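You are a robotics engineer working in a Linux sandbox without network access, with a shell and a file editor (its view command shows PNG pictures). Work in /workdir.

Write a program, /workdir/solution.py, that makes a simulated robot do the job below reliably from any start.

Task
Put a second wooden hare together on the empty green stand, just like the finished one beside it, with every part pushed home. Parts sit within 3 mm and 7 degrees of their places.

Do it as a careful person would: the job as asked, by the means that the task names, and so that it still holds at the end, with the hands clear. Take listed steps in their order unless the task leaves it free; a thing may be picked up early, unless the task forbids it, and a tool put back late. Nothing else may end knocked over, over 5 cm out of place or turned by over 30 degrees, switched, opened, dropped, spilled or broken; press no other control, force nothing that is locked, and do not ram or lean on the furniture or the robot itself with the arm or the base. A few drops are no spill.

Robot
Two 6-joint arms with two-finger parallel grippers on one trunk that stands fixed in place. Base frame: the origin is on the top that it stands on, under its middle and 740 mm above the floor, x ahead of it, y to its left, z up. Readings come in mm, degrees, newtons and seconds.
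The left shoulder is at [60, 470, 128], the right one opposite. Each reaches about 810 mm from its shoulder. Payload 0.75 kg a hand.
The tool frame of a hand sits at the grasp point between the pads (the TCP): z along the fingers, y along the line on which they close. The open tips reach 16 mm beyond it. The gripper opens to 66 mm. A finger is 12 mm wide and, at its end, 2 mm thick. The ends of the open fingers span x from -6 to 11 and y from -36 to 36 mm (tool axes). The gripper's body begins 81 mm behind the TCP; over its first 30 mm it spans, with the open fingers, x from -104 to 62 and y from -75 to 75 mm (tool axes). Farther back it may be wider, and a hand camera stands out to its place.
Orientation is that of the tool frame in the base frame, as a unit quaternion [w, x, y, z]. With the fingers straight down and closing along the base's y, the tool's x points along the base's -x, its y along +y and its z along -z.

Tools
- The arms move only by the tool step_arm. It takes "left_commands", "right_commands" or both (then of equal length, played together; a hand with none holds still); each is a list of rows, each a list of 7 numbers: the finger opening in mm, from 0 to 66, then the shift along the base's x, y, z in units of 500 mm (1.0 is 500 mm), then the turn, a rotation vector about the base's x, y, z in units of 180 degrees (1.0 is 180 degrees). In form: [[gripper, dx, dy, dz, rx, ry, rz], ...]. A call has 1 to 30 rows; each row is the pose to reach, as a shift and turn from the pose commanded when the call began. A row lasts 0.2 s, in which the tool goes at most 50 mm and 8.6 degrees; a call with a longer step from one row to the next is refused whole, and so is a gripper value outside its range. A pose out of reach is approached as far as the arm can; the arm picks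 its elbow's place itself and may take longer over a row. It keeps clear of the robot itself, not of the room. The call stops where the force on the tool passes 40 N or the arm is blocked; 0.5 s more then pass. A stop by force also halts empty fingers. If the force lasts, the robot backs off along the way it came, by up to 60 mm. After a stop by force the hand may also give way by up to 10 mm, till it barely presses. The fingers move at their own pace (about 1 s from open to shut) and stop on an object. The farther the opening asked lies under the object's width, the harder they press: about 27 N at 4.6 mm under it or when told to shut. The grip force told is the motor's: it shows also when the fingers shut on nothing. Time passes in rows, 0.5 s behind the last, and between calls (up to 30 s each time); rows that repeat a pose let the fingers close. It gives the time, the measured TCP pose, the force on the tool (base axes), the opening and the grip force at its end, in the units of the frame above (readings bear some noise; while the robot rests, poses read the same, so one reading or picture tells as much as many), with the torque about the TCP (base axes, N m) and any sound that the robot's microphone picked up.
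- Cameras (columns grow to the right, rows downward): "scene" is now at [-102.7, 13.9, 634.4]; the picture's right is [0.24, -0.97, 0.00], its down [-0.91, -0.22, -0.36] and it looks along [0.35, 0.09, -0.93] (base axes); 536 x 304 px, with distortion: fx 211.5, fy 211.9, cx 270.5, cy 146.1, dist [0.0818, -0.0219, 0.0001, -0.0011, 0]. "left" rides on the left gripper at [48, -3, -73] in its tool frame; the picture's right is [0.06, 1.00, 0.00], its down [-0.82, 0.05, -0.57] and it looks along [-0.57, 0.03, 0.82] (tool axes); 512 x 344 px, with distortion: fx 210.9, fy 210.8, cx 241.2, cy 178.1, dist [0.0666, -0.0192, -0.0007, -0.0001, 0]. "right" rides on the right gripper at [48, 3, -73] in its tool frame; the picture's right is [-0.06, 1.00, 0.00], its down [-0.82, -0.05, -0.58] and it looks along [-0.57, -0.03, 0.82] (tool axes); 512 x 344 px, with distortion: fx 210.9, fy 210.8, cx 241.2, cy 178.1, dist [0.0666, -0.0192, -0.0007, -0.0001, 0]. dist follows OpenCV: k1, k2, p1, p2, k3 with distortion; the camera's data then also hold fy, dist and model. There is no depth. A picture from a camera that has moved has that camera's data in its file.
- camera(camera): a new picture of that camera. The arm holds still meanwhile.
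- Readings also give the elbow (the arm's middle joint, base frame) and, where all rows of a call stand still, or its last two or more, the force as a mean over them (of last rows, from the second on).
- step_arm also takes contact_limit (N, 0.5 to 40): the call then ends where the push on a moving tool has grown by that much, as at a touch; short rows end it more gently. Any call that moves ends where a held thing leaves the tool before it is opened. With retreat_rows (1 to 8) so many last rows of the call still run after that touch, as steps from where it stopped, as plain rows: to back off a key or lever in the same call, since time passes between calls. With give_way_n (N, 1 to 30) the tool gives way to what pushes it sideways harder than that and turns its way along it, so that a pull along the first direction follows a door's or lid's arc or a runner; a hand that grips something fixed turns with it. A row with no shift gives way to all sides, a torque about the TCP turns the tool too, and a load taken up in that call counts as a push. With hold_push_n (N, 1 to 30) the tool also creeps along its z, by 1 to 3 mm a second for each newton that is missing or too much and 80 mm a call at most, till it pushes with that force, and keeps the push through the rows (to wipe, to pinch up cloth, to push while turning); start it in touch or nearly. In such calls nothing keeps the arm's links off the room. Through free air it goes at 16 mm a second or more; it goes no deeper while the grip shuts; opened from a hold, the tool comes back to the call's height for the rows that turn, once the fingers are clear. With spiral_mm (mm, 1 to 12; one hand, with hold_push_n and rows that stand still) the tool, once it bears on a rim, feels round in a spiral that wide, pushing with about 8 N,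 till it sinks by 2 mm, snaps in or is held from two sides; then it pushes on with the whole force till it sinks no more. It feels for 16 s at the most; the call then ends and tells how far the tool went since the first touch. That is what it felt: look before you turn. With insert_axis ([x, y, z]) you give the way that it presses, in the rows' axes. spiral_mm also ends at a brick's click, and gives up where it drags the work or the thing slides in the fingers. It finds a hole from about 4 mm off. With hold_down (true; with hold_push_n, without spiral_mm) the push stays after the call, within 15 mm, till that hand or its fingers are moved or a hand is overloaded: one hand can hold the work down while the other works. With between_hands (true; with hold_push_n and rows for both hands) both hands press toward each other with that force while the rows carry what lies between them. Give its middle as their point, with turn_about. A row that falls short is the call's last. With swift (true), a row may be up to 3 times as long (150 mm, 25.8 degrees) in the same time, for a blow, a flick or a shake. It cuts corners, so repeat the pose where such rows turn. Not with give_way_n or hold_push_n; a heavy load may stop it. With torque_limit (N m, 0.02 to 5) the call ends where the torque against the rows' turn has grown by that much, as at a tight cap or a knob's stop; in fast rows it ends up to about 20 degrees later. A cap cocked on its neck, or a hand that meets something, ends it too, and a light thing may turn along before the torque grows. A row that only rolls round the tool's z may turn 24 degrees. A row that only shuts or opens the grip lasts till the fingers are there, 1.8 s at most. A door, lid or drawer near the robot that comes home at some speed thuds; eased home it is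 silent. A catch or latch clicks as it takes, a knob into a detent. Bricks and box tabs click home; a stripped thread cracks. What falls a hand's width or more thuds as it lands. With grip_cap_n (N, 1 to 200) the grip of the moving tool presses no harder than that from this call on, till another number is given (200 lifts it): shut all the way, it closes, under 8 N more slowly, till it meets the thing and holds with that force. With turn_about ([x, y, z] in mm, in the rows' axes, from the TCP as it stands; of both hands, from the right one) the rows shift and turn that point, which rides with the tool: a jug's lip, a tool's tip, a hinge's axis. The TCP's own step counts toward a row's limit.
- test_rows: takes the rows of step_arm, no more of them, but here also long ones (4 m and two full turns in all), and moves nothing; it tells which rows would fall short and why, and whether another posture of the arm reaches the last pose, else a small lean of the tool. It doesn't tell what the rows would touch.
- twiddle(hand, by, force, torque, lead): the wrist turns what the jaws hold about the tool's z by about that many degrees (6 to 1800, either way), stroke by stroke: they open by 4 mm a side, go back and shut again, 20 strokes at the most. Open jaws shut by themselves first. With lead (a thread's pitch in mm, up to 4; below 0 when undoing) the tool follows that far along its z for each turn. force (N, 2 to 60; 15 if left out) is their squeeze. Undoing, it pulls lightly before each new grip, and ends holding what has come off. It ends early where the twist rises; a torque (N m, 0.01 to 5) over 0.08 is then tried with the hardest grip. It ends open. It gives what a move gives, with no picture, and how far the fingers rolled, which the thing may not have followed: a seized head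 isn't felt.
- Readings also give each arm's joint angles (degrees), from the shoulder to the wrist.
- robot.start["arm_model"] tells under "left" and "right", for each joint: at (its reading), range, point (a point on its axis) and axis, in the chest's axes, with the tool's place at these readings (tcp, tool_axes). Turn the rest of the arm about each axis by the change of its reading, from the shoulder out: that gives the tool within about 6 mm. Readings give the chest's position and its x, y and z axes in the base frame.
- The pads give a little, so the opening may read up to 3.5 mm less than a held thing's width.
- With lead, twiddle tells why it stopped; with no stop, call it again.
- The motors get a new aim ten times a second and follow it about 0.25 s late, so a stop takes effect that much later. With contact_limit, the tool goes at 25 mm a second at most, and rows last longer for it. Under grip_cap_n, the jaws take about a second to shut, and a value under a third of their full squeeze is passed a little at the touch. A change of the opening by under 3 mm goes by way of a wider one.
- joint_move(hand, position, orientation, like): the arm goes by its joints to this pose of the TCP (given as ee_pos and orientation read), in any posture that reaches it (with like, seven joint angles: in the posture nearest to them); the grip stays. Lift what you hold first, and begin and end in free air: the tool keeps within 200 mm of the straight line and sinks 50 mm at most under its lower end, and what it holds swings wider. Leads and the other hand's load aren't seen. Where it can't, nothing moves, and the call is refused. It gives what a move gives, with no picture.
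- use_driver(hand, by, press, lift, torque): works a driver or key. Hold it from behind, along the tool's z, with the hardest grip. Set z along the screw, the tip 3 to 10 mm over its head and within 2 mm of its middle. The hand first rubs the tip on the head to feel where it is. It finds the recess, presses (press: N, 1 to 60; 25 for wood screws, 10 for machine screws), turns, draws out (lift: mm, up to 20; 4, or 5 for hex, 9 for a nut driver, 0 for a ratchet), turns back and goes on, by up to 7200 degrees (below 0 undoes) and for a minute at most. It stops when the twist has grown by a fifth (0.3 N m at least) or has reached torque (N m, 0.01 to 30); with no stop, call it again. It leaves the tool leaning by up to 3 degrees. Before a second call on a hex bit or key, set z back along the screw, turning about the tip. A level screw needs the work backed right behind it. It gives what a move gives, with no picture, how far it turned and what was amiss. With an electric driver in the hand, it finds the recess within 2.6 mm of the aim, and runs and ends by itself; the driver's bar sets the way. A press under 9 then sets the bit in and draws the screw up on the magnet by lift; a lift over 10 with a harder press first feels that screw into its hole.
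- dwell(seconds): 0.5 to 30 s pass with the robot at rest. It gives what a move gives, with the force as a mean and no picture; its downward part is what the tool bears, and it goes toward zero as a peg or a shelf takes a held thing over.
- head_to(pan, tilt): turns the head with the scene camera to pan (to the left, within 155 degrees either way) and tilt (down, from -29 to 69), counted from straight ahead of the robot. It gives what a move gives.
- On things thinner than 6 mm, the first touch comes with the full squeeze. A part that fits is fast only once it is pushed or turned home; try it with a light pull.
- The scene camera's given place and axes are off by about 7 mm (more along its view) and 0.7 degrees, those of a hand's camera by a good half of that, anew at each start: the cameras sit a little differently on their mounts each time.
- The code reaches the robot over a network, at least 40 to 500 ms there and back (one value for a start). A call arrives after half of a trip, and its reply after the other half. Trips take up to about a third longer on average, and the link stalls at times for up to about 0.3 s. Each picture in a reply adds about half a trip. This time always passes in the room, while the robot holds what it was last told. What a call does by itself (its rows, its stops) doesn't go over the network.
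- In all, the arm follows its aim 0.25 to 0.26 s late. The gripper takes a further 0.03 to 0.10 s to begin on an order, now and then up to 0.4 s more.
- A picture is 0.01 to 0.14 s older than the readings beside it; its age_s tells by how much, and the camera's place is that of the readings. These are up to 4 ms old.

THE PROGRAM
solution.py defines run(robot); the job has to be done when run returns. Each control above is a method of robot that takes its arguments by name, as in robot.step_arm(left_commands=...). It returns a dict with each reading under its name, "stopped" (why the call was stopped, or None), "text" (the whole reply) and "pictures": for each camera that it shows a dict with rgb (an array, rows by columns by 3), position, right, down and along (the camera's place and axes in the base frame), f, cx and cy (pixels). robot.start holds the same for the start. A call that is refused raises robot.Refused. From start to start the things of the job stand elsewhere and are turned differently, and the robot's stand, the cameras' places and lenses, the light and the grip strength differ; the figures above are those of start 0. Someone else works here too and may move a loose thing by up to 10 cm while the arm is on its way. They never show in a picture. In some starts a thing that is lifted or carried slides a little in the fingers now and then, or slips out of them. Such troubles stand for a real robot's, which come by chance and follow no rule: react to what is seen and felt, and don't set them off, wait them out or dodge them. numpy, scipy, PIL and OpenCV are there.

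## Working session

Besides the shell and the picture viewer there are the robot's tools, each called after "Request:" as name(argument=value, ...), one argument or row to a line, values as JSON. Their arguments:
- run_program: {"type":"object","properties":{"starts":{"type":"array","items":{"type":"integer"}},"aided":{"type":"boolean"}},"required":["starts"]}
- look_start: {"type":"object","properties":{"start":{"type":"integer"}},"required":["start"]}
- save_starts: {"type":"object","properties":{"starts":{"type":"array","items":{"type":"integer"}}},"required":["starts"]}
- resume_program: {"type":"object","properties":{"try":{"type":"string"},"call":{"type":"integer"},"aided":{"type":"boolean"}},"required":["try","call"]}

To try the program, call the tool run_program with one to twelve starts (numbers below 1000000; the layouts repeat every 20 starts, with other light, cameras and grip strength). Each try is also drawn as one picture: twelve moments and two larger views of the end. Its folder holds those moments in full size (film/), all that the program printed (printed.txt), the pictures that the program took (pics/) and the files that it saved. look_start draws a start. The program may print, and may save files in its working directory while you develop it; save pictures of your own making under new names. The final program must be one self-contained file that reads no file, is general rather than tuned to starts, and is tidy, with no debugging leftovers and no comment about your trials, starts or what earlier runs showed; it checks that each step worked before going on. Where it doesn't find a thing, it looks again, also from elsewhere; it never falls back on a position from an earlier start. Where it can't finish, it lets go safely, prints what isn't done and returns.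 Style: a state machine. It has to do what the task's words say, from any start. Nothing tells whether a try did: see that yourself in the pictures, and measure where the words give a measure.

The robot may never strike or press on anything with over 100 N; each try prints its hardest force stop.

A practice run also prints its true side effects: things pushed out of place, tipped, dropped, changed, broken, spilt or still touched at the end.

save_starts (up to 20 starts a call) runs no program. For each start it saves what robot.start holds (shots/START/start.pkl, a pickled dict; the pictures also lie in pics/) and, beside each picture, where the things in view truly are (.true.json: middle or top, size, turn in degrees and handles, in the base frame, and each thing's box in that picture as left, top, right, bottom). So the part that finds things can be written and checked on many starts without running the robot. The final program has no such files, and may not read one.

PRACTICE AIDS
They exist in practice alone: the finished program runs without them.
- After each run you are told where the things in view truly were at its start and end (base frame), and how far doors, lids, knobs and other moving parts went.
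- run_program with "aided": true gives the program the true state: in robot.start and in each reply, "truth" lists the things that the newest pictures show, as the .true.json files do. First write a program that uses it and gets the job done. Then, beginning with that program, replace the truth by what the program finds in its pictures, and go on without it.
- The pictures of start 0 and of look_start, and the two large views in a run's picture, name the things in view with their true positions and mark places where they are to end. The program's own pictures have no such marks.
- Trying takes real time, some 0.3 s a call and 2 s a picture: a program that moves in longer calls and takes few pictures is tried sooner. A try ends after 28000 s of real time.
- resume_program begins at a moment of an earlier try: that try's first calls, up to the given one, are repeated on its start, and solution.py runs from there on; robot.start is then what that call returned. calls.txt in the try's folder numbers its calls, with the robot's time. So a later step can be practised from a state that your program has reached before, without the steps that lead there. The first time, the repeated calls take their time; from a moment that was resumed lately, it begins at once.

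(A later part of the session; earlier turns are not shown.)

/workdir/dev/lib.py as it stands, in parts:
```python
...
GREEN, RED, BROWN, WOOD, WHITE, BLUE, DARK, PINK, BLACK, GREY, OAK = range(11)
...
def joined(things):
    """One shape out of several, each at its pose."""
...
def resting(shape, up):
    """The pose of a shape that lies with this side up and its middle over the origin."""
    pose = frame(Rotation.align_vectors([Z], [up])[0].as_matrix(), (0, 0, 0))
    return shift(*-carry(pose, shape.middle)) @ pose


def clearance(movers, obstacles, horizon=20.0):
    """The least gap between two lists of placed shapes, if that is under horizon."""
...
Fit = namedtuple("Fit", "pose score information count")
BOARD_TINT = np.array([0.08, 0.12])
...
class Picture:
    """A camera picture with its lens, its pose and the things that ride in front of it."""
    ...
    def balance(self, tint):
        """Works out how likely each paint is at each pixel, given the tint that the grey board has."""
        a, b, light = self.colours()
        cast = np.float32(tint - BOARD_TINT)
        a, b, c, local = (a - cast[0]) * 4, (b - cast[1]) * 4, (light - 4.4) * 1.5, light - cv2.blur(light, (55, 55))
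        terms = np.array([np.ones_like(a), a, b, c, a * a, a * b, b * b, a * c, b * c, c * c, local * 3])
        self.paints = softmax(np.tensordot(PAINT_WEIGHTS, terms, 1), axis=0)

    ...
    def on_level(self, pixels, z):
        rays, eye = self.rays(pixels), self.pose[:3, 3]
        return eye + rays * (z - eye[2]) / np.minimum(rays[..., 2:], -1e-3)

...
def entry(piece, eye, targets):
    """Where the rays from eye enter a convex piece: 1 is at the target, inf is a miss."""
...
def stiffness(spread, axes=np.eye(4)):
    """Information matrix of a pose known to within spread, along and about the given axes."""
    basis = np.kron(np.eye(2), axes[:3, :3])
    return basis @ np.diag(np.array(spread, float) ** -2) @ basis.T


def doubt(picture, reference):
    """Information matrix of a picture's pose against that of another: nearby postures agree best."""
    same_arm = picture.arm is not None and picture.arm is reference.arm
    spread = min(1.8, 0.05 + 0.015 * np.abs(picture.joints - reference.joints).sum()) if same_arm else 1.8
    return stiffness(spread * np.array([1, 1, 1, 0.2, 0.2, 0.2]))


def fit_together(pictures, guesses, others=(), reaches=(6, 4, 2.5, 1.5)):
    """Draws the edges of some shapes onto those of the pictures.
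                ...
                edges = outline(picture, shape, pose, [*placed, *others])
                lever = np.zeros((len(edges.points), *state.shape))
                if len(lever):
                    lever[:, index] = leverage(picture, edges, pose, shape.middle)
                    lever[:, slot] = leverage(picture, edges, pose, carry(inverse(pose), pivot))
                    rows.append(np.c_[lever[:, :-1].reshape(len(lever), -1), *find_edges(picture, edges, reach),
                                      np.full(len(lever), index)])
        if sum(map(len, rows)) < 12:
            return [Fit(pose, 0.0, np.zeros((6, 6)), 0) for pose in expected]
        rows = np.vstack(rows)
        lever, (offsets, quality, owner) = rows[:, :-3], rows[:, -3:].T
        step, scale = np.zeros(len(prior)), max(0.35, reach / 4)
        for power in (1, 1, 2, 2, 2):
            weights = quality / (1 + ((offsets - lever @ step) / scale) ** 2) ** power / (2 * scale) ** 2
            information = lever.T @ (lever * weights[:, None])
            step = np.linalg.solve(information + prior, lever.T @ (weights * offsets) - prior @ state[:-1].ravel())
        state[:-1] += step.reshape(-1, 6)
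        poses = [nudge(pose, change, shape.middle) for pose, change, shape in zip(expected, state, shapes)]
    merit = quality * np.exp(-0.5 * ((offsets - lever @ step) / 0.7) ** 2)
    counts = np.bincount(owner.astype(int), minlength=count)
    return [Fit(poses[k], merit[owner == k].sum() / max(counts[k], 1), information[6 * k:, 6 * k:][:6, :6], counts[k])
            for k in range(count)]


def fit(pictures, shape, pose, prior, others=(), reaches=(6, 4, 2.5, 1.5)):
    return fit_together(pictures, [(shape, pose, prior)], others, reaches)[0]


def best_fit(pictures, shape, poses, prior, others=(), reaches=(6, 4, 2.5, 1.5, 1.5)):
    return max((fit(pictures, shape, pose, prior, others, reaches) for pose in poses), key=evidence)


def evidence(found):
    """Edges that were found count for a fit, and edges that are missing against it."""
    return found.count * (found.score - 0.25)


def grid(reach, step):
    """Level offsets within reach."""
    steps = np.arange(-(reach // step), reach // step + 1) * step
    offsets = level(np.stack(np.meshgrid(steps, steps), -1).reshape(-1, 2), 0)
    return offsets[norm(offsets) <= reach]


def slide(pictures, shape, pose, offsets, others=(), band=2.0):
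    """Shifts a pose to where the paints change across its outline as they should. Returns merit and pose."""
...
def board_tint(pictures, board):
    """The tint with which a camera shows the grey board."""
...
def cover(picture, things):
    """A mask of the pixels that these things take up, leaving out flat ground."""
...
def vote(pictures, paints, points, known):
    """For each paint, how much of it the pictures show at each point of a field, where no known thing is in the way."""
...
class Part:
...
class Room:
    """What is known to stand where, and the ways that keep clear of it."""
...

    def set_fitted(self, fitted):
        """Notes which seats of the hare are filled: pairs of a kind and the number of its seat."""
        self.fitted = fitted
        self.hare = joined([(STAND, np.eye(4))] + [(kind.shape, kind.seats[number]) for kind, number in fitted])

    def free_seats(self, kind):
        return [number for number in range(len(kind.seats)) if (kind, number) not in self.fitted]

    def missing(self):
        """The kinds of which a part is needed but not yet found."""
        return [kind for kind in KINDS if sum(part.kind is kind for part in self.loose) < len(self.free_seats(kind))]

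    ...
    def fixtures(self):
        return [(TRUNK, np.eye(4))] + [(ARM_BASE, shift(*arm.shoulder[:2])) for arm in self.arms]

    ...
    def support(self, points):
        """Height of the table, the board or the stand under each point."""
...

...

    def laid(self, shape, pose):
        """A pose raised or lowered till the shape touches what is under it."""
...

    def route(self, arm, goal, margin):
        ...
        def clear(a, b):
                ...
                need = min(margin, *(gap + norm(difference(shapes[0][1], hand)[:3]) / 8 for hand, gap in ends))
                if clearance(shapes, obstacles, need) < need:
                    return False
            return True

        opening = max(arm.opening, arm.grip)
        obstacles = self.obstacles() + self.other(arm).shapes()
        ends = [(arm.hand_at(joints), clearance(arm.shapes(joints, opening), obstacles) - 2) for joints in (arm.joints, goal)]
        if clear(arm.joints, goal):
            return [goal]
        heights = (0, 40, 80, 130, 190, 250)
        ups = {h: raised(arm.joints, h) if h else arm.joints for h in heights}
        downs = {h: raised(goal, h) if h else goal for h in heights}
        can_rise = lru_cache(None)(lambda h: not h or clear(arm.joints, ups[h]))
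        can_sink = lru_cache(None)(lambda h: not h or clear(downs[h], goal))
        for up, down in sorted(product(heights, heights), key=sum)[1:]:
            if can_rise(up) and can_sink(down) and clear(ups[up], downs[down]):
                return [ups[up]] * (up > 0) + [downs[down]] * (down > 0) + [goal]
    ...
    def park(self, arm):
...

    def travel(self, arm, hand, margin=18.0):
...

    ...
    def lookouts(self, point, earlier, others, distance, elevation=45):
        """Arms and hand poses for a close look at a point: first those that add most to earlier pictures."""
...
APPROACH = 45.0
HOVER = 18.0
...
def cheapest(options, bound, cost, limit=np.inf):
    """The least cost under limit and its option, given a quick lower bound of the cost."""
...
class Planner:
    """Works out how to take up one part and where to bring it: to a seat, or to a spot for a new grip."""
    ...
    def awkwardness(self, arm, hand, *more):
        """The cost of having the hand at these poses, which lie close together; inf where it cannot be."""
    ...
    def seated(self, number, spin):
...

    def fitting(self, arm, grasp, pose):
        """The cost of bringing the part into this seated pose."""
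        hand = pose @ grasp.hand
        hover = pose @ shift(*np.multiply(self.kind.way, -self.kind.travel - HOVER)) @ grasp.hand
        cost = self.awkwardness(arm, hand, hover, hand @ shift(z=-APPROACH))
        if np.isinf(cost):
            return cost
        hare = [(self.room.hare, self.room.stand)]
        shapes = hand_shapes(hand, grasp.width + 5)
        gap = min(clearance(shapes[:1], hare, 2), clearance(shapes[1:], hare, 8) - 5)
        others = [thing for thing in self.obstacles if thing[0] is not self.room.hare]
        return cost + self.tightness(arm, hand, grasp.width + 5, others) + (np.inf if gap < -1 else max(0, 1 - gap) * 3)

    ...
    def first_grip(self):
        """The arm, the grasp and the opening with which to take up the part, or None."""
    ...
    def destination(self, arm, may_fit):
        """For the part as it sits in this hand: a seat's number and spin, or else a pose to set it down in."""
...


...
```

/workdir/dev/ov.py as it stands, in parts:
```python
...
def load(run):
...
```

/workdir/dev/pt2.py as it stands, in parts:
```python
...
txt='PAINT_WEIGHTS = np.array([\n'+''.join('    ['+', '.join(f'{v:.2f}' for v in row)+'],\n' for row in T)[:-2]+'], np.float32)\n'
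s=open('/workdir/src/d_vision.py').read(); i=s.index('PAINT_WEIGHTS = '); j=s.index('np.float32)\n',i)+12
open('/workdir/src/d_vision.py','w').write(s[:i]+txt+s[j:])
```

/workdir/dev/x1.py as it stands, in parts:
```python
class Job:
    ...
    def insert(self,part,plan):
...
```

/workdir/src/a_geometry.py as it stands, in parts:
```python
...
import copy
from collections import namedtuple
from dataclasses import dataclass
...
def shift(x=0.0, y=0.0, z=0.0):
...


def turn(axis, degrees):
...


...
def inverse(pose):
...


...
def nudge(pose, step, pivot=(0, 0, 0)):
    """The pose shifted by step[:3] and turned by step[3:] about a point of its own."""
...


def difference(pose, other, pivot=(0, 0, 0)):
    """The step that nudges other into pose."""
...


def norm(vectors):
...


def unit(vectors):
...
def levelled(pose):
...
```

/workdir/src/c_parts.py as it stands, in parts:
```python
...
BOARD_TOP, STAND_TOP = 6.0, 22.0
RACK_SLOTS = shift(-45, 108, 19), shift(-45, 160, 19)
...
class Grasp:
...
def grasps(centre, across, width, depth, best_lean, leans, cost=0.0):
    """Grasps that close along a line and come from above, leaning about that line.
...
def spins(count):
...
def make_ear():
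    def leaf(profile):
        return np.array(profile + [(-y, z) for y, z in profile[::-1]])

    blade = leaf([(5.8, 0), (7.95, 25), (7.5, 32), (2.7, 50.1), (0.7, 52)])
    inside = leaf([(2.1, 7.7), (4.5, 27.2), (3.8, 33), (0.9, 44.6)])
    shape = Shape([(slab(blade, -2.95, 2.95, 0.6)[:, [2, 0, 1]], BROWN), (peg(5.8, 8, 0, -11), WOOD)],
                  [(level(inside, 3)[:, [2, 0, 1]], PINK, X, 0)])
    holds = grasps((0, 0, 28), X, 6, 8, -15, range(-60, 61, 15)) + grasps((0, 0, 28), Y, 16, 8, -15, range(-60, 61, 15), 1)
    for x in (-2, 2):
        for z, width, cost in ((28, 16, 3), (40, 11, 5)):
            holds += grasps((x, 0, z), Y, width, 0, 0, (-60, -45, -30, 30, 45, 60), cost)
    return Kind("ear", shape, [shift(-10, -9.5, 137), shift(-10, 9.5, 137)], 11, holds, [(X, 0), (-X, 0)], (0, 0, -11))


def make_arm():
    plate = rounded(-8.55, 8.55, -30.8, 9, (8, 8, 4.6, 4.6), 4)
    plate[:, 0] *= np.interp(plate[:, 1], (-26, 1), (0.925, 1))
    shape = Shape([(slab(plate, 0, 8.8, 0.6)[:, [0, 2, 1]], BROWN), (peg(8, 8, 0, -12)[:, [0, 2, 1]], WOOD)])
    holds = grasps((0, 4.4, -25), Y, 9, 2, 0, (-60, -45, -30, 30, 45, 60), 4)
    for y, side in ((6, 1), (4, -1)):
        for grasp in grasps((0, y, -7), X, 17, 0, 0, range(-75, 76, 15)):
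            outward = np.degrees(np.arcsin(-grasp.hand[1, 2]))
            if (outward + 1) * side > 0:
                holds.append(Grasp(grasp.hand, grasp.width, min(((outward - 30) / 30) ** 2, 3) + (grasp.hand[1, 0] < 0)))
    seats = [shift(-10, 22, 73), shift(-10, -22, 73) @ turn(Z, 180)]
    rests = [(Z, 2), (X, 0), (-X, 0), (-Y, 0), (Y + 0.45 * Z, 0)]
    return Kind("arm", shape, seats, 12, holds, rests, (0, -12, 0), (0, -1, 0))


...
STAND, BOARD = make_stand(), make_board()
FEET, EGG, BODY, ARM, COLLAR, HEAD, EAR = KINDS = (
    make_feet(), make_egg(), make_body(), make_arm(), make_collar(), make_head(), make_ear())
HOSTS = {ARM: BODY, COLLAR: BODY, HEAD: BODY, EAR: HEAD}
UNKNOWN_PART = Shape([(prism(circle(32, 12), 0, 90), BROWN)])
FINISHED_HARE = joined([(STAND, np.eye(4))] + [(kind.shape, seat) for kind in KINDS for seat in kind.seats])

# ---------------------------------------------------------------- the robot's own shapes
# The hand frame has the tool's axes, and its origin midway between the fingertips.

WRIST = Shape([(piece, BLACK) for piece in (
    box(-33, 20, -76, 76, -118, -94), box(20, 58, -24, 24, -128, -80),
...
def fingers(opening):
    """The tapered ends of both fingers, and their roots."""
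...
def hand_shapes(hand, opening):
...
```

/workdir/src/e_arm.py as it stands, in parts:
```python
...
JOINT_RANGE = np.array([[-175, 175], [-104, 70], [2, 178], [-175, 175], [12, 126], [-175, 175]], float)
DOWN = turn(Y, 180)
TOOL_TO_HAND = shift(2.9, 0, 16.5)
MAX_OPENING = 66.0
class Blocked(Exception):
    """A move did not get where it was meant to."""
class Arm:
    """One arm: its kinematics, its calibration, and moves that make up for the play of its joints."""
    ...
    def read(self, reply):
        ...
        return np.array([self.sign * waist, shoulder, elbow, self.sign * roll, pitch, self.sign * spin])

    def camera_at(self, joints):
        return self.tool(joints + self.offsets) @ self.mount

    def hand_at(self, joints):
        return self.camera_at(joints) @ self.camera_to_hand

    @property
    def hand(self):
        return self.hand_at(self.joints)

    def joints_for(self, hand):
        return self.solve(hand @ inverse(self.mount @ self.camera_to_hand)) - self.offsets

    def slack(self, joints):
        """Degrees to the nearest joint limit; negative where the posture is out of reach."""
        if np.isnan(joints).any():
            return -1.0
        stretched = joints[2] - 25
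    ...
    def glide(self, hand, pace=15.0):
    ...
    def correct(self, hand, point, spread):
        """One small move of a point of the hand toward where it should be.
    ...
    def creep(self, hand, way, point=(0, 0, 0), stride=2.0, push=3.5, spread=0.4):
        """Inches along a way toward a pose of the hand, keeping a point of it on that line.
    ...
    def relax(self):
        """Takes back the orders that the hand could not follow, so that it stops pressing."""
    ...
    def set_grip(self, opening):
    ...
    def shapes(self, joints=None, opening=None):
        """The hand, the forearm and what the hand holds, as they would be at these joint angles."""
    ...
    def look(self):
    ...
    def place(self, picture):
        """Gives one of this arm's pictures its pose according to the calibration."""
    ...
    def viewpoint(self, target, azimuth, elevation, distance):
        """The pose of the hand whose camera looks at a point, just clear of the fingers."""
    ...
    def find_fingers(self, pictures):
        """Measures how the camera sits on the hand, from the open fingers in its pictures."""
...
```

```bash
cd /workdir/src; python - <<'E'
def edit(f,*pairs):
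    s=open(f).read()
    for a,b in pairs:
        assert a in s,(f,a); s=s.replace(a,b,1)
    open(f,'w').write(s)
edit('c_parts.py',
('''    @property
    def paint(self):
        return self.shape.pieces[0].paint
''','''    def __post_init__(self):
        self.paint, self.way = self.shape.pieces[0].paint, np.array(self.way, float)
        self.grasps = [grasp for grasp in self.grasps
                       if clearance(hand_shapes(grasp.hand, grasp.width + 3), [(self.shape, np.eye(4))], 1) > 0.8]
'''),
("holds = grasps((0, 4.4, -25), Y, 9, 2, 0, (-60, -45, -30, 30, 45, 60), 4)","holds = grasps((0, 4.4, -25), Y, 9, 2, 0, (-60, -50, -45, -40, 40, 45, 50, 60), 4)"),
("(40, 11, 5)","(40, 12.5, 5)"),
("HOSTS = {","NEEDS = {BODY: FEET, ARM: BODY, COLLAR: BODY, HEAD: COLLAR, EAR: HEAD}\nHOSTS = {"))
s=open('c_parts.py').read(); i=s.index("# ---------------------------------------------------------------- the robot's own shapes")
s=s[i:].rstrip()+'\n\n\n'+s[:i].rstrip()+'''


def pokes():
    """Poses of the shut hand, in an arm's frame, in which the fingertips touch the arm's outer face."""
    hands = [shift(z=-5) @ turn(Z, swing) @ turn(X, -lean) @ DOWN @ spin
             for swing in (-30, 0, 30) for lean in (45, 60) for spin in spins(4)]
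    return [Grasp(shift(y=ARM.shape.high[1] - carry(hand, fingers(0)[0].points)[:, 1].min()) @ hand, 0, 0) for hand in hands]
'''
s=s.replace("WRIST = Shape","DOWN = turn(Y, 180)\nWRIST = Shape",1)
open('c_parts.py','w').write(s)
edit('e_arm.py',("DOWN = turn(Y, 180)\n",""))
edit('g_planner.py',
("shift(*np.multiply(self.kind.way, -self.kind.travel - HOVER))","shift(*-(self.kind.travel + HOVER) * self.kind.way)"),
('''        shapes = hand_shapes(hand, grasp.width + 5)
        gap = min(clearance(shapes[:1], hare, 2), clearance(shapes[1:], hare, 8) - 5)
''','''        shut, opened = hand_shapes(hand, grasp.width), hand_shapes(hand, grasp.width + 5)
        gap = min(clearance([shut[0], opened[0]], hare, 2), clearance(opened[1:], hare, 8) - 5)
'''))
edit('f_room.py',("        if clear(arm.joints, goal):\n","        if ends[1][1] < -4:\n            return None\n        if clear(arm.joints, goal):\n"),
('''    def set_fitted(self, fitted):
        """Notes which seats of the hare are filled: pairs of a kind and the number of its seat."""
        self.fitted = fitted
        self.hare = joined([(STAND, np.eye(4))] + [(kind.shape, kind.seats[number]) for kind, number in fitted])
''','''    def set_fitted(self, fitted):
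        self.fitted, self.hare = fitted, assembly(fitted)
'''))
edit('c_parts.py',("FINISHED_HARE = joined([(STAND, np.eye(4))] + [(kind.shape, seat) for kind in KINDS for seat in kind.seats])\n",'''

def assembly(fitted):
    """The stand with these seats filled: pairs of a kind and the number of its seat."""
    return joined([(STAND, np.eye(4))] + [(kind.shape, kind.seats[number]) for kind, number in fitted])


FINISHED_HARE = assembly([(kind, number) for kind in KINDS for number in range(len(kind.seats))])
'''))
edit('d_vision.py',("def doubt(",'''def loosened(information, spread):
    """What is left of an information matrix under a further doubt of this spread."""
    return np.linalg.inv(np.linalg.inv(information) + np.diag(np.square(spread)))


def doubt('''),
("information[6 * k:, 6 * k:][:6, :6], counts[k])","(information + prior)[6 * k:, 6 * k:][:6, :6], counts[k])"),
("return [Fit(pose, 0.0, np.zeros((6, 6)), 0) for pose in expected]","return [Fit(pose, 0.0, prior, 0) for _, pose, prior in guesses]"))
edit('a_geometry.py',("from collections import namedtuple","from collections import Counter, namedtuple"))
E
cat > h_finder.py <<'E'
# ---------------------------------------------------------------- finding things

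ON_TABLE = (20, 20, 1, 0.3, 0.3, 20)
NEARBY = (3, 3, 1.5, 0.4, 0.4, 2)
SEEN = 0.22
FIELD = np.stack(np.meshgrid(np.arange(-100, 560, 4.0), np.arange(-480, 481, 4.0), [0.0], indexing="ij"), -1)[:, :, 0]
# Views of the stand for the right arm, mirrored for the left: shift of the aim, azimuth, elevation, distance.
SURVEY = (((0, 0), 60, 65, 270), ((0, 0), 10, 60, 230), ((20, -130), 0, 75, 290), ((0, -120), 90, 65, 280),
          ((0, 0), 90, 88, 240), ((0, 0), 130, 50, 250), ((40, -40), 185, 65, 260), ((30, -130), 180, 80, 280))


class Finder:
    """Takes the pictures and keeps the room's knowledge up to date."""

    def __init__(self, robot, room):
        self.robot, self.room = robot, room
        self.head_error, self.head_tint = np.eye(4), BOARD_TINT

    def overview(self, pan=0):
        """A picture from the head, with both arms out of the way."""
        for arm in self.room.arms:
            self.room.park(arm)
        self.robot.head_to(pan=pan, tilt=68)
        picture = Picture(self.robot.camera(camera="scene")["pictures"]["scene"], self.head_tint)
        picture.pose = self.head_error @ picture.pose
        picture.riders = [shape for arm in self.room.arms for shape in arm.shapes()] + self.room.fixtures()
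        return picture

    def look_at(self, point, earlier=(), others=(), distance=190, elevation=45):
        """A list with a close picture of a point, from a side that adds to the earlier ones; empty if there is no way."""
        for arm, hand in islice(self.room.lookouts(point, earlier, others, distance, elevation), 5):
            try:
                arm.grip = MAX_OPENING
                self.room.travel(arm, hand, 20)
                return [arm.look()]
            except Blocked:
                continue
        return []

    def look_round(self, point, count, others=(), distance=190, elevation=45):
        pictures = []
        for _ in range(count):
            pictures += self.look_at(point, pictures, others, distance, elevation)
        return pictures

    # ---- the stand, the finished hare and the board

    def find_stands(self, picture):
        """Finds the empty stand and the finished hare roughly. Returns whether it did."""
        count, labels, stats, centres = cv2.connectedComponentsWithStats(np.uint8(picture.paints[GREEN] > 0.5))
        places = [picture.on_level(centres[k], STAND_TOP) for k in range(1, count) if stats[k, cv2.CC_STAT_AREA] > 60]
        places = [place for place in places if norm(place) < 800]
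        found = []
        for shape, reach in ((STAND, 20), (FINISHED_HARE, 60)):
            poses = [shift(*place[:2]) @ spin for place in places for spin in spins(24)]
            ranked = sorted((slide([picture], shape, pose, grid(reach, 4), band=6) for pose in poses),
                            key=itemgetter(0), reverse=True)
            if not ranked or ranked[0][0] < 0:
                return False
            found.append(best_fit([picture], shape, [pose for _, pose in ranked[:4]],
                                  stiffness((9, 9, 6, 0.7, 0.7, 9)), reaches=(3, 2, 1.5)).pose)
            places = [place for place in places if norm((place - found[0][:3, 3])[:2]) > 70]
        self.room.stand, self.room.model = map(levelled, found)
        self.room.board = self.room.stand @ shift(5)
        return True

    def calibrate(self):
        """Looks at the stand from many sides with each hand. Returns the pictures, or None if it saw too little."""
        room, sightings, pictures = self.room, [], []
        first_guess = room.stand
        for arm in room.arms:
            arm.find_fingers([arm.look()])
            own = []
            for (dx, dy), azimuth, elevation, distance in SURVEY:
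                target = room.stand[:3, 3] + [dx, dy * arm.sign, 10]
                try:
                    room.travel(arm, arm.viewpoint(target, azimuth * arm.sign, elevation, distance), 35)
                except Blocked:
                    continue
                picture, others = arm.look(), [(FINISHED_HARE, room.model)]
                own.append(picture)
                pose = slide([picture], STAND, room.stand, grid(60, 4), others, 7)[1]
                found = fit([picture], STAND, pose, stiffness((15, 15, 15, 4, 4, 4)), others, (10, 7, 5, 3, 2, 1.5, 1.5))
                if found.score > 0.35 and found.count > 80:
                    weight = np.linalg.cholesky(loosened(found.information / 2, [0.3] * 3 + [0.15] * 3)).T
                    sightings.append((arm, picture.joints, inverse(picture.pose) @ found.pose, weight))
                    room.stand = calibrate(room.arms, sightings, first_guess)
            if sum(sighting[0] is arm for sighting in sightings) < 4:
                return None
            arm.find_fingers(own)
            room.stand = calibrate(room.arms, sightings, first_guess)
            arm.tint = board_tint([arm.place(picture) for picture in own], room.stand @ shift(5))
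            pictures += own
        for picture in pictures:
            picture.arm.place(picture).balance(picture.arm.tint)
        correction = room.stand @ inverse(first_guess)
        room.model = correction @ room.model
        room.board = self.measure(pictures, BOARD, correction @ room.board)
        pictures.insert(0, self.calibrate_head())
        room.model = self.measure(pictures, FINISHED_HARE, room.model)
        return pictures

    def calibrate_head(self):
        """Corrects the head camera's pose and tint by the stand and the board. Returns its picture."""
        picture, things = self.overview(), joined([(BOARD, self.room.board), (STAND, self.room.stand)])
        pose = slide([picture], things, np.eye(4), grid(40, 3), band=6)[1]
        error = inverse(fit([picture], things, pose, stiffness((9, 9, 9, 0.8, 0.8, 1)), reaches=(4, 3, 2, 1.5, 1.5)).pose)
        picture.pose, self.head_error = error @ picture.pose, error @ self.head_error
        self.head_tint = board_tint([picture], self.room.board)
        picture.balance(self.head_tint)
        return picture

    def measure(self, pictures, shape, pose, reach=24):
        """The pose of one of the big things that stand level on the table."""
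        others = [thing for thing in self.room.things() if thing[0] is not shape]
        pose = slide(pictures, shape, pose, grid(reach, 3), others, 4)[1]
        return levelled(fit(pictures, shape, pose, stiffness(ON_TABLE), others, (8, 5, 3, 2, 1.5)).pose)

    # ---- loose parts

    def take_stock(self):
        """Forgets the parts that are no longer where they were, and follows the stand. Returns the overview."""
        room, picture = self.room, self.overview()
        room.loose = [part for part in room.loose
                      if vote([picture], [part.kind.paint], part.middle + grid(7, 2)[None], []).max() > 0.2]
        pose = slide([picture], room.hare, room.stand, grid(120, 4), band=6)[1]
        if norm(difference(pose, room.stand)[:3]) > 12:
            turned_poses = (slide([picture], room.hare, pose @ spin, grid(12, 3), band=6) for spin in spins(36))
            room.stand = max(turned_poses, key=itemgetter(0))[1]
            room.stand = self.measure([picture] + self.look_round(room.stand[:3, 3], 2, distance=260), room.hare, room.stand)
        return picture

    def spots(self, pictures):
        """Places that show the paint of a missing part, the likeliest first: (strength, paint, point)."""
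        room = self.room
        paints = sorted({kind.paint for kind in room.missing()})
        ground, known = FIELD + room.support(FIELD)[..., None] * Z, room.things() + [(BOARD, room.board)]
        spots = []
        for paint, votes in zip(paints, np.max([vote(pictures, paints, ground + h * Z, known) for h in (6, 20)], 0)):
            blobs = gaussian_filter(votes, 1.3) - gaussian_filter(votes, 12)
            peaks = (blobs == maximum_filter(blobs, 9)) & (blobs > 0.12)
            spots += [(strength, paint, point + 12 * Z) for strength, point in zip(blobs[peaks], ground[peaks])]
        return sorted(spots, key=itemgetter(0), reverse=True)

    def search(self, pictures, patience):
        """Inspects the likeliest spots till all parts are known, or till too many spots have held none."""
        room, tried = self.room, []
        slots = [carry(room.board @ slot, EAR.shape.middle) for slot in RACK_SLOTS]
        while room.missing() and patience:
            spots = [spot for spot in self.spots(pictures) if all(norm(spot[2] - point) > 25 for point in tried)]
            room.unknown = [point for strength, _, point in spots if strength > 0.3]
            if EAR in room.missing() and slots:
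                point = slots.pop()
                if all(norm(part.middle - point) > 10 for part in room.loose):
                    self.inspect(point, [EAR])
            elif spots:
                _, paint, point = spots[0]
                tried.append(point)
                patience -= not self.inspect(point, [kind for kind in room.missing() if kind.paint == paint])
            else:
                break
        room.unknown = []

    def sweep(self):
        """Hand pictures that together cover the table round the board."""
        points = [carry(self.room.board, [x, y, 0]) for y, x in product((-300, -100, 100, 300), (-120, 120))]
        return [picture for point in points for picture in self.look_at(point, distance=280, elevation=70)]

    def inspect(self, point, kinds):
        """Looks at a spot from two sides and notes the part that lies there. Returns whether there is one."""
        room = self.room
        others = room.things() + room.fixtures()
        pictures = self.look_round(point, 2, others)
        for picture in pictures:
            picture.paints = picture.paints * (1 - cover(picture, room.things()))
        if not pictures:
            return False
        found, kind = max(((self.identify(pictures, kind, point), kind) for kind in kinds), key=lambda pair: evidence(pair[0]))
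        if found.score < SEEN or found.count < 40:
            return False
        room.loose.append(self.squared(Part(kind, found.pose, loosened(found.information, (2.5, 2.5, 2, 0.7, 0.7, 0.7)))))
        return True

    def identify(self, pictures, kind, point):
        """The best fit of a kind of part near a point, among all the ways in which it can lie."""
        room, shape = self.room, kind.shape
        beyond = np.abs(carry(inverse(room.board), point)[:2]) - BOARD.high[:2]
        outward = room.board[:3, beyond.argmax()] * np.sign(carry(inverse(room.board), point)[beyond.argmax()])
        attitudes = [spin @ resting(shape, up) for up, _ in kind.rests for spin in spins(18)]
        if abs(beyond.max()) < 50:
            attitudes += [turn(np.cross(Z, outward), lean) @ pose for lean in (10, 22) for pose in attitudes[:18]]
        poses = [shift(*point[:2]) @ attitude for attitude in attitudes]
        for reach, step, keep in ((32, 4, 30), (4.5, 1.5, 8)):
            ranked = sorted((slide(pictures, shape, room.laid(shape, pose), grid(reach, step), band=1 + step / 2) for pose in poses),
                            key=itemgetter(0), reverse=True)
            poses = [pose for _, pose in ranked[:keep]]
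        if kind is EAR:
            poses += [slide(pictures, shape, room.board @ slot, grid(6, 1.5))[1] for slot in RACK_SLOTS
                      if norm(carry(room.board @ slot, shape.middle) - point) < 30]
        others, prior = room.things() + [(BOARD, room.board)], stiffness((6, 6, 2, 8, 8, 12))
        found = best_fit(pictures, shape, poses, prior, others, (5, 3, 2, 1.5))
        return fit(pictures, shape, found.pose, prior, others, (2.5, 1.5, 1.5))

    def squared(self, part):
        """An ear that stands in the rack is turned just as the rack is."""
        for slot in RACK_SLOTS if part.kind is EAR else ():
            error = difference(self.room.board @ slot, part.pose, EAR.shape.middle)
            if norm(error[:3]) < 8 and norm(error[3:]) < 25:
                part.pose = nudge(part.pose, error * [0, 0, 0, 1, 1, 1], EAR.shape.middle)
                part.certainty = part.certainty + stiffness((99, 99, 99, 0.5, 0.5, 0.5))
        return part

    def see_loose(self, arm, part):
        """Refines a loose part's pose from where the hand is. Returns whether the part is there."""
        picture, shape = arm.look(), part.kind.shape
        others = self.room.things(part) + [(BOARD, self.room.board)]
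        found = best_fit([picture], shape, [part.pose, slide([picture], shape, part.pose, grid(7, 1), others)[1]],
                         part.certainty, others)
        part.pose, part.certainty = found.pose, loosened(found.information, (0.7, 0.7, 0.7, 0.3, 0.3, 0.3))
        self.squared(part)
        return found.score > SEEN

    def free_spots(self, picture, part):
        """Flat places with room round them, where a part can be set down."""
        room, spots = self.room, []
        things = room.things(part) + room.fixtures()
        holders = carry(room.board, [piece.middle for piece in BOARD.pieces[1:]])
        for x, y in product((-135, -45, 45, 135), range(-220, 221, 40)):
            spot = carry(room.board, [x, y, 0])
            firm = abs(x) < BOARD.high[0] or vote([picture], [OAK], spot + grid(40, 8)[None], []).min() > 0.1
            gap = min(clearance([(UNKNOWN_PART, shift(*spot))], things, 60), norm(holders - spot).min() - 50)
            if firm and gap > 10:
                spots.append((abs(spot[1]) / 4 - gap, spot))
        return [spot for _, spot in sorted(spots, key=itemgetter(0))[:6]]

    # ---- the held part and the hare

    def see_held(self, picture, part, guesses=()):
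        """Measures how a part sits in the fingers, also after it has slid. Returns whether it was seen."""
        hand, shape = picture.arm.hand, part.kind.shape
        others, prior = self.room.things(part) + [(BOARD, self.room.board)], stiffness((1.2, 0.5, 1.2, 1.5, 3, 1.5), hand)
        found = best_fit([picture], shape, [hand @ guess for guess in guesses or [part.gripped]], prior, others)
        slid = norm(difference(found.pose, hand @ part.gripped, shape.middle) / [2, 2, 2, 4, 4, 4]) > 1
        if found.score < 0.35 or slid:
            offsets = grid(14, 1.5)[:, [0, 2, 1]] @ hand[:3, :3].T
            poses = (nudge(found.pose, np.r_[0, 0, 0, angle * hand[:3, 1]], shape.middle) for angle in range(-48, 49, 6))
            ranked = sorted((slide([picture], shape, pose, offsets, others, 1.2) for pose in poses), key=itemgetter(0), reverse=True)
            moved = best_fit([picture], shape, [found.pose] + [pose for _, pose in ranked[:3]], prior, others)
            if evidence(moved) > evidence(found) + 0.03 * found.count:
                found, slid = moved, True
        if found.score > SEEN:
            part.in_hand = inverse(hand) @ found.pose
            part.gripped = part.in_hand if slid or guesses else part.gripped
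        part.pose = hand @ part.in_hand
        return found.score > SEEN

    def see_hare(self, picture, others):
        """Measures where the unfinished hare stands. Returns whether it was seen."""
        room = self.room
        others = others + [thing for thing in room.things() if thing[0] is not room.hare]
        poses = [room.stand, slide([picture], room.hare, room.stand, grid(9, 1.5), others)[1]]
        found = best_fit([picture], room.hare, poses, stiffness(NEARBY), others)
        if found.score > SEEN:
            room.stand = found.pose
        return found.score > SEEN

    def see_seat(self, arm, part, number):
        """Measures the held part and its seat in one picture. Returns the seat's pose."""
        room, picture, host = self.room, arm.look(), HOSTS.get(part.kind)
        held = self.see_held(picture, part)
        others = [(part.kind.shape, part.pose)]
        if not (held and self.see_hare(picture, others)):
            raise Blocked(f"lost sight of the {part.kind.name}'s seat" if held else f"lost sight of the {part.kind.name}")
        stand = room.stand
        if host:
            others.append((assembly([entry for entry in room.fitted if entry[0] is not host]), stand))
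            found = fit([picture], host.shape, stand @ host.seats[0], stiffness((0.6, 0.6, 0.6, 0.5, 0.5, 3)), others, (3, 2, 1.5))
            stand = found.pose @ inverse(host.seats[0])
        return stand @ part.kind.seats[number]

    def judge(self, pictures, kind, number):
        """Measures one part of the hare against the rest. Returns its fit, and its pose against its seat."""
        room, seat = self.room, kind.seats[number]
        rest = assembly([entry for entry in room.fitted if entry != (kind, number)])
        others = [thing for thing in room.things() if thing[0] is not room.hare]
        prior = stiffness(np.r_[0.8 + 3 * np.abs(kind.way), 3, 3, 4], room.stand @ seat)
        results = []
        for out in range(0, int(kind.travel) + 5, 4):
            guesses = [(rest, room.stand, stiffness(NEARBY)), (kind.shape, room.stand @ seat @ shift(*-out * kind.way), prior)]
            stand, found = fit_together(pictures, guesses, others)
            results.append((found, inverse(stand.pose @ seat) @ found.pose))
            if found.score > 0.35:
                break
        return max(results, key=lambda result: evidence(result[0]))
E
cat > i_job.py <<'E'
# ---------------------------------------------------------------- the job

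TRIES = 8
HOME = 1.5
# Where to aim a part on each attempt to enter its seat: along the line of sight, and across it.
PROBES = (0, 0), (0, 0), (1.3, 0), (-1.3, 0), (0, 1.3), (0, -1.3), (2.4, 0), (-2.4, 0)


class Job:
    """The state machine. Each state is a method that returns the next state, or None at the end."""

    def __init__(self, robot):
        self.room = Room([Arm(robot, "left"), Arm(robot, "right")])
        self.finder = Finder(robot, self.room)
        self.tries, self.setbacks, self.standing_out = Counter(), [], {}
        self.arm = self.part = self.grasp = self.planner = self.target = self.seat = None

    def run(self):
        state = self.survey
        while state:
            try:
                state = state()
            except Blocked as trouble:
                print("Setback:", trouble)
                state = self.recover

    def may_try(self, what, limit):
        self.tries[what] += 1
        return self.tries[what] <= limit

    # ---- finding out and choosing

    def survey(self):
        """Finds the stand, calibrates the arms on it and finds the parts."""
        if not self.may_try("survey", 3):
            return self.finish
        if not any(self.finder.find_stands(self.finder.overview(pan)) for pan in (0, 25, -25)):
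            return self.survey
        pictures = self.finder.calibrate()
        if pictures is None:
            return self.survey
        self.tries["calibrated"] += 1
        self.finder.search(pictures, 2)
        return self.choose

    def choose(self):
        """Decides which part is next and how to take it up."""
        room, finder = self.room, self.finder
        due = [kind for kind in KINDS if room.free_seats(kind) and self.tries[kind] < TRIES * len(kind.seats)
               and not (kind in NEEDS and room.free_seats(NEEDS[kind]))]
        if not due:
            return self.review
        kind = due[0]
        self.tries[kind] += 1
        overview = finder.take_stock()
        finder.search([overview], 2)
        if not any(part.kind is kind for part in room.loose):
            finder.search([finder.overview()] + finder.sweep(), 5)
        for part in sorted((part for part in room.loose if part.kind is kind), key=lambda part: part.pose[2, 2]):
            self.planner = Planner(room, part, finder.free_spots(overview, part), self.setbacks)
            grip = self.planner.first_grip()
            if grip:
                self.part, (self.arm, self.grasp, self.arm.grip) = part, grip
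                return self.pick
        self.tries[kind] += 2
        return self.choose

    # ---- handling a part

    def pick(self):
        """Takes the part up, and measures how it sits in the fingers."""
        arm, part, grasp, finder = self.arm, self.part, self.grasp, self.finder
        self.setbacks.append((arm, part.pose @ grasp.hand))
        self.room.travel(arm, part.pose @ grasp.hand @ shift(z=-APPROACH))
        for back in (16, 0):
            if not finder.see_loose(arm, part):
                self.room.loose.remove(part)
                self.withdraw(APPROACH - 16 if back == 0 else 0)
                return self.choose
            hand = part.pose @ grasp.hand
            if back:
                arm.glide(hand @ shift(z=-back))
        if arm.creep(hand, hand[:3, 2], stride=4, push=5, spread=0.5) > 2.5:
            raise Blocked(f"the fingers did not get round the {part.kind.name}")
        arm.relax()
        before, opening = arm.hand, arm.opening
        arm.set_grip(0)
        if not max(3, grasp.width - 5) < arm.opening < grasp.width + 4:
            arm.set_grip(opening)
            self.room.loose.remove(part)
            raise Blocked(f"the grip missed the {part.kind.name}")
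        guesses = [inverse(hand) @ part.pose for hand in (arm.hand, before)]
        guesses = [shift(y=-(guess @ grasp.hand)[1, 3]) @ guess for guess in guesses]
        arm.load, part.width, part.in_hand, part.gripped = part, arm.opening, guesses[0], guesses[0]
        if arm.creep(shift(z=part.kind.travel + 2) @ arm.hand, Z, stride=4, push=9) > 4:
            raise Blocked(f"the {part.kind.name} did not come up")
        if part.kind.turns > 1:
            guesses = [guesses[1] @ turn(Z, angle) for angle in range(0, 360 // part.kind.turns, 15)]
        finder.see_held(arm.look(), part, guesses)
        self.setbacks.pop()
        return self.carry

    def carry(self, may_fit=True):
        """Decides where the held part goes."""
        self.target, self.seat = self.planner.destination(self.arm, may_fit)
        if self.target:
            return self.line_up
        return self.let_go if self.seat is None else self.set_down

    def set_down(self):
        """Puts the part on a free spot, to be taken up anew."""
        arm, part = self.arm, self.part
        self.room.travel(arm, shift(z=25) @ self.seat @ inverse(part.in_hand))
        self.finder.see_held(arm.look(), part)
        arm.glide(shift(z=9) @ self.seat @ inverse(part.in_hand))
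        arm.creep(shift(z=-12) @ self.seat @ inverse(part.in_hand), -Z, push=3, spread=0.8)
        return self.let_go

    def let_go(self):
        """Leaves the part where it is, as a loose one."""
        part = self.part
        self.release()
        part.certainty = stiffness((3, 3, 2, 5, 5, 5))
        if not self.finder.see_loose(self.arm, part):
            self.room.loose.remove(part)
        return self.choose

    def release(self):
        """Opens the fingers as far as there is room, and draws them back."""
        arm, part = self.arm, self.part
        arm.relax()
        part.pose, part.in_hand, arm.load = arm.hand @ part.in_hand, None, None
        things = self.room.things(part)
        openings = [min(arm.opening + spare, MAX_OPENING) for spare in (16, 11, 7)]
        arm.set_grip(next((wide for wide in openings if clearance(hand_shapes(arm.hand, wide), things, 1) >= 1), openings[-1]))
        self.withdraw(APPROACH)

    def withdraw(self, distance):
        """Draws the hand back along its fingers, or as far as the arm can."""
        arm = self.arm
        for back in np.arange(distance, 0, -8):
            if arm.slack(arm.joints_for(arm.hand @ shift(z=-back))) > 0:
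                return arm.glide(arm.hand @ shift(z=-back), 12)

    # ---- putting a part in

    def sight(self):
        """Looks at the held part and its seat. Returns how far it is out of the seat, and how far to the side."""
        kind, (number, spin) = self.part.kind, self.target
        self.seat = self.finder.see_seat(self.arm, self.part, number) @ spin
        miss = carry(inverse(self.seat) @ self.part.pose, kind.joint) - kind.joint
        return -miss @ kind.way, miss - (miss @ kind.way) * kind.way

    def aim(self, out, aside=0):
        """The pose of the hand that holds the part so far out of its seat."""
        return self.seat @ shift(*aside - out * self.part.kind.way) @ inverse(self.part.in_hand)

    def advance(self, out, aside=0, **options):
        kind = self.part.kind
        self.arm.creep(self.aim(out, aside), self.seat[:3, :3] @ kind.way, carry(self.part.in_hand, kind.joint), **options)

    def line_up(self):
        """Brings the part before its seat and feels it in by a few millimetres."""
        arm, kind = self.arm, self.part.kind
        self.seat = self.planner.seated(*self.target)
        self.setbacks.append((arm, self.aim(0)))
        self.room.travel(arm, self.aim(kind.travel + HOVER))
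        self.sight()
        view = self.seat[:3, :3].T @ (carry(self.seat, kind.joint) - arm.camera_at(arm.joints)[:3, 3])
        across = unit(np.cross(view, kind.way))
        for probe in PROBES:
            aside = np.dot(probe, [np.cross(kind.way, across), across])
            arm.glide(self.aim(kind.travel + 9, aside), 10)
            self.sight()
            self.advance(kind.travel + 4, aside)
            self.sight()
            self.advance(kind.travel + 1.5, aside)
            for _ in range(3):
                if norm(self.sight()[1] - aside) < 0.6:
                    break
                arm.correct(self.aim(kind.travel + 1.5, aside), carry(self.part.in_hand, kind.joint),
                            np.r_[0.25 + np.abs(self.seat[:3, :3] @ kind.way), 1, 1, 1])
            self.advance(kind.travel - 4, aside, push=3)
            if self.sight()[0] < kind.travel - 2.3:
                return self.push_home
            arm.relax()
            arm.glide(self.aim(kind.travel + 14), 10)
        raise Blocked(f"the {kind.name} would not enter its seat")

    def push_home(self):
        """Slides the part to the end of its seat and lets go of it."""
        sideways = not self.part.kind.way[2]
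        for push in (4, 8, 12):
            self.advance(-1 if sideways else -3, stride=3, push=push, spread=0.8)
            if self.sight()[0] < 0.8:
                break
        self.release()
        self.setbacks.pop()
        self.room.loose.remove(self.part)
        self.room.set_fitted(self.room.fitted + [(self.part.kind, self.target[0])])
        return self.check

    # ---- checking

    def check(self):
        """Looks at the part that was last put in."""
        room, (kind, number) = self.room, self.room.fitted[-1]
        rest = [(assembly(room.fitted[:-1]), room.stand)] + room.things()[1:] + room.fixtures()
        pictures = self.finder.look_round(carry(room.stand @ kind.seats[number], kind.shape.middle), 2, rest, 170, 30)
        self.assess(pictures, kind, number)
        return self.press if self.standing_out else self.choose

    def assess(self, pictures, kind, number):
        """Notes what is to be done about a part of the hare: nothing, pressing it in, or putting it in anew."""
        room = self.room
        found, pose = self.finder.judge(pictures, kind, number)
        out = -pose[:3, 3] @ kind.way
        self.standing_out.pop((kind, number), None)
        if found.count < 25 or found.score > SEEN and out < HOME:
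            return
        if found.score > SEEN and kind is ARM:
            self.standing_out[kind, number] = out
        elif kind not in [NEEDS.get(other) for other, _ in room.fitted]:
            room.set_fitted([entry for entry in room.fitted if entry != (kind, number)])
            if found.score > SEEN:
                room.loose.append(Part(kind, found.pose, stiffness((2, 2, 2, 2, 2, 2))))

    def press(self):
        """Pushes an arm of the hare home with the shut fingertips."""
        room, (kind, number) = self.room, next(iter(self.standing_out))
        if not self.may_try(("press", number), 4):
            return self.choose if room.missing() or room.loose else self.finish
        planner, seat = Planner(room, Part(kind, None, None), [], self.setbacks), room.stand @ kind.seats[number]
        choice = cheapest(product(room.arms, pokes()), lambda arm, poke: planner.awkwardness(arm, seat @ poke.hand),
                          lambda arm, poke: planner.fitting(arm, poke, seat))[1]
        if choice is None:
            return self.press
        arm, poke = self.arm, _ = choice

        def aim(out):
            return room.stand @ kind.seats[number] @ shift(*-out * kind.way) @ poke.hand

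        arm.grip = 40
        room.travel(arm, aim(kind.travel + HOVER))
        self.finder.see_hare(arm.look(), [])
        arm.set_grip(0)
        arm.glide(aim(self.standing_out[kind, number] + 5))
        arm.creep(aim(-0.7 - 0.7 * self.tries["press", number]), seat[:3, :3] @ kind.way, spread=0.8)
        arm.relax()
        arm.glide(aim(kind.travel + HOVER))
        room.fitted.append(room.fitted.pop(room.fitted.index((kind, number))))
        return self.check

    def review(self):
        """Looks at the whole hare from all round."""
        room = self.room
        if not self.may_try("review", 4):
            return self.finish
        pictures = self.finder.look_round(carry(room.stand, [-10, 0, 85]), 4, room.things()[1:] + room.fixtures(), 220, 30)
        before = len(room.fitted)
        for kind, number in room.fitted[::-1]:
            self.assess(pictures, kind, number)
        if self.standing_out:
            return self.press
        return self.choose if len(room.fitted) < before else self.finish

    # ---- trouble and the end

    def recover(self):
        """Gets clear after a move that failed, and sets down what is still held."""
        arm = self.arm
        if not self.may_try("recover", 30):
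            return self.finish
        if not self.tries["calibrated"]:
            return self.survey
        if arm and arm.load and arm.opening < 0.6 * arm.load.width:
            self.room.loose.remove(arm.load)
            arm.load = None
        if arm and arm.load:
            if not self.may_try(("set down", self.tries[self.part.kind], self.part.kind), 3):
                return self.let_go
            arm.relax()
            self.back_off()
            return self.carry(may_fit=False)
        if arm and arm.hand[2, 3] < 200:
            arm.relax()
            self.withdraw(APPROACH)
        return self.choose

    def back_off(self):
        """Takes a held part out of its seat, or up from where it is."""
        arm, kind = self.arm, self.part.kind
        pose = arm.hand @ self.part.in_hand
        near = clearance([(kind.shape, pose)], [(self.room.hare, self.room.stand)]) < 5
        way = -pose[:3, :3] @ kind.way if near else Z
        arm.creep(shift(*(kind.travel + 8) * way) @ arm.hand, way, stride=4, push=9)

    def finish(self):
        """Takes the hands away and tells what is not done."""
        room = self.room
        for arm in room.arms:
            try:
                if arm.load:
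                    self.release()
                room.park(arm)
            except Blocked as trouble:
                print(f"The {arm.side} arm could not park:", trouble)
        undone = [f"{kind.name} not fitted" for kind in KINDS for _ in room.free_seats(kind)]
        undone += [f"{kind.name} stands {out:.1f} mm out" for (kind, _), out in self.standing_out.items()]
        print("Not done: " + ", ".join(undone) if undone else "The hare is complete.")


def run(robot):
    Job(robot).run()
E
cd ../dev; python build.py; time python -c "
from lib import *
print([(k.name,len(k.grasps)) for k in KINDS],len(pokes()), pokes()[8].hand.round(2))"
```

```text
[('feet', 168), ('egg', 216), ('body', 108), ('arm', 34), ('collar', 110), ('head', 134), ('ear', 84)] 24 [[-1.    0.    0.    0.  ]
 [-0.    0.71 -0.71 10.  ]
 [-0.   -0.71 -0.71 -5.  ]
 [ 0.    0.    0.    1.  ]]
real	0m2.671s
user	0m1.762s
sys	0m0.165s
```

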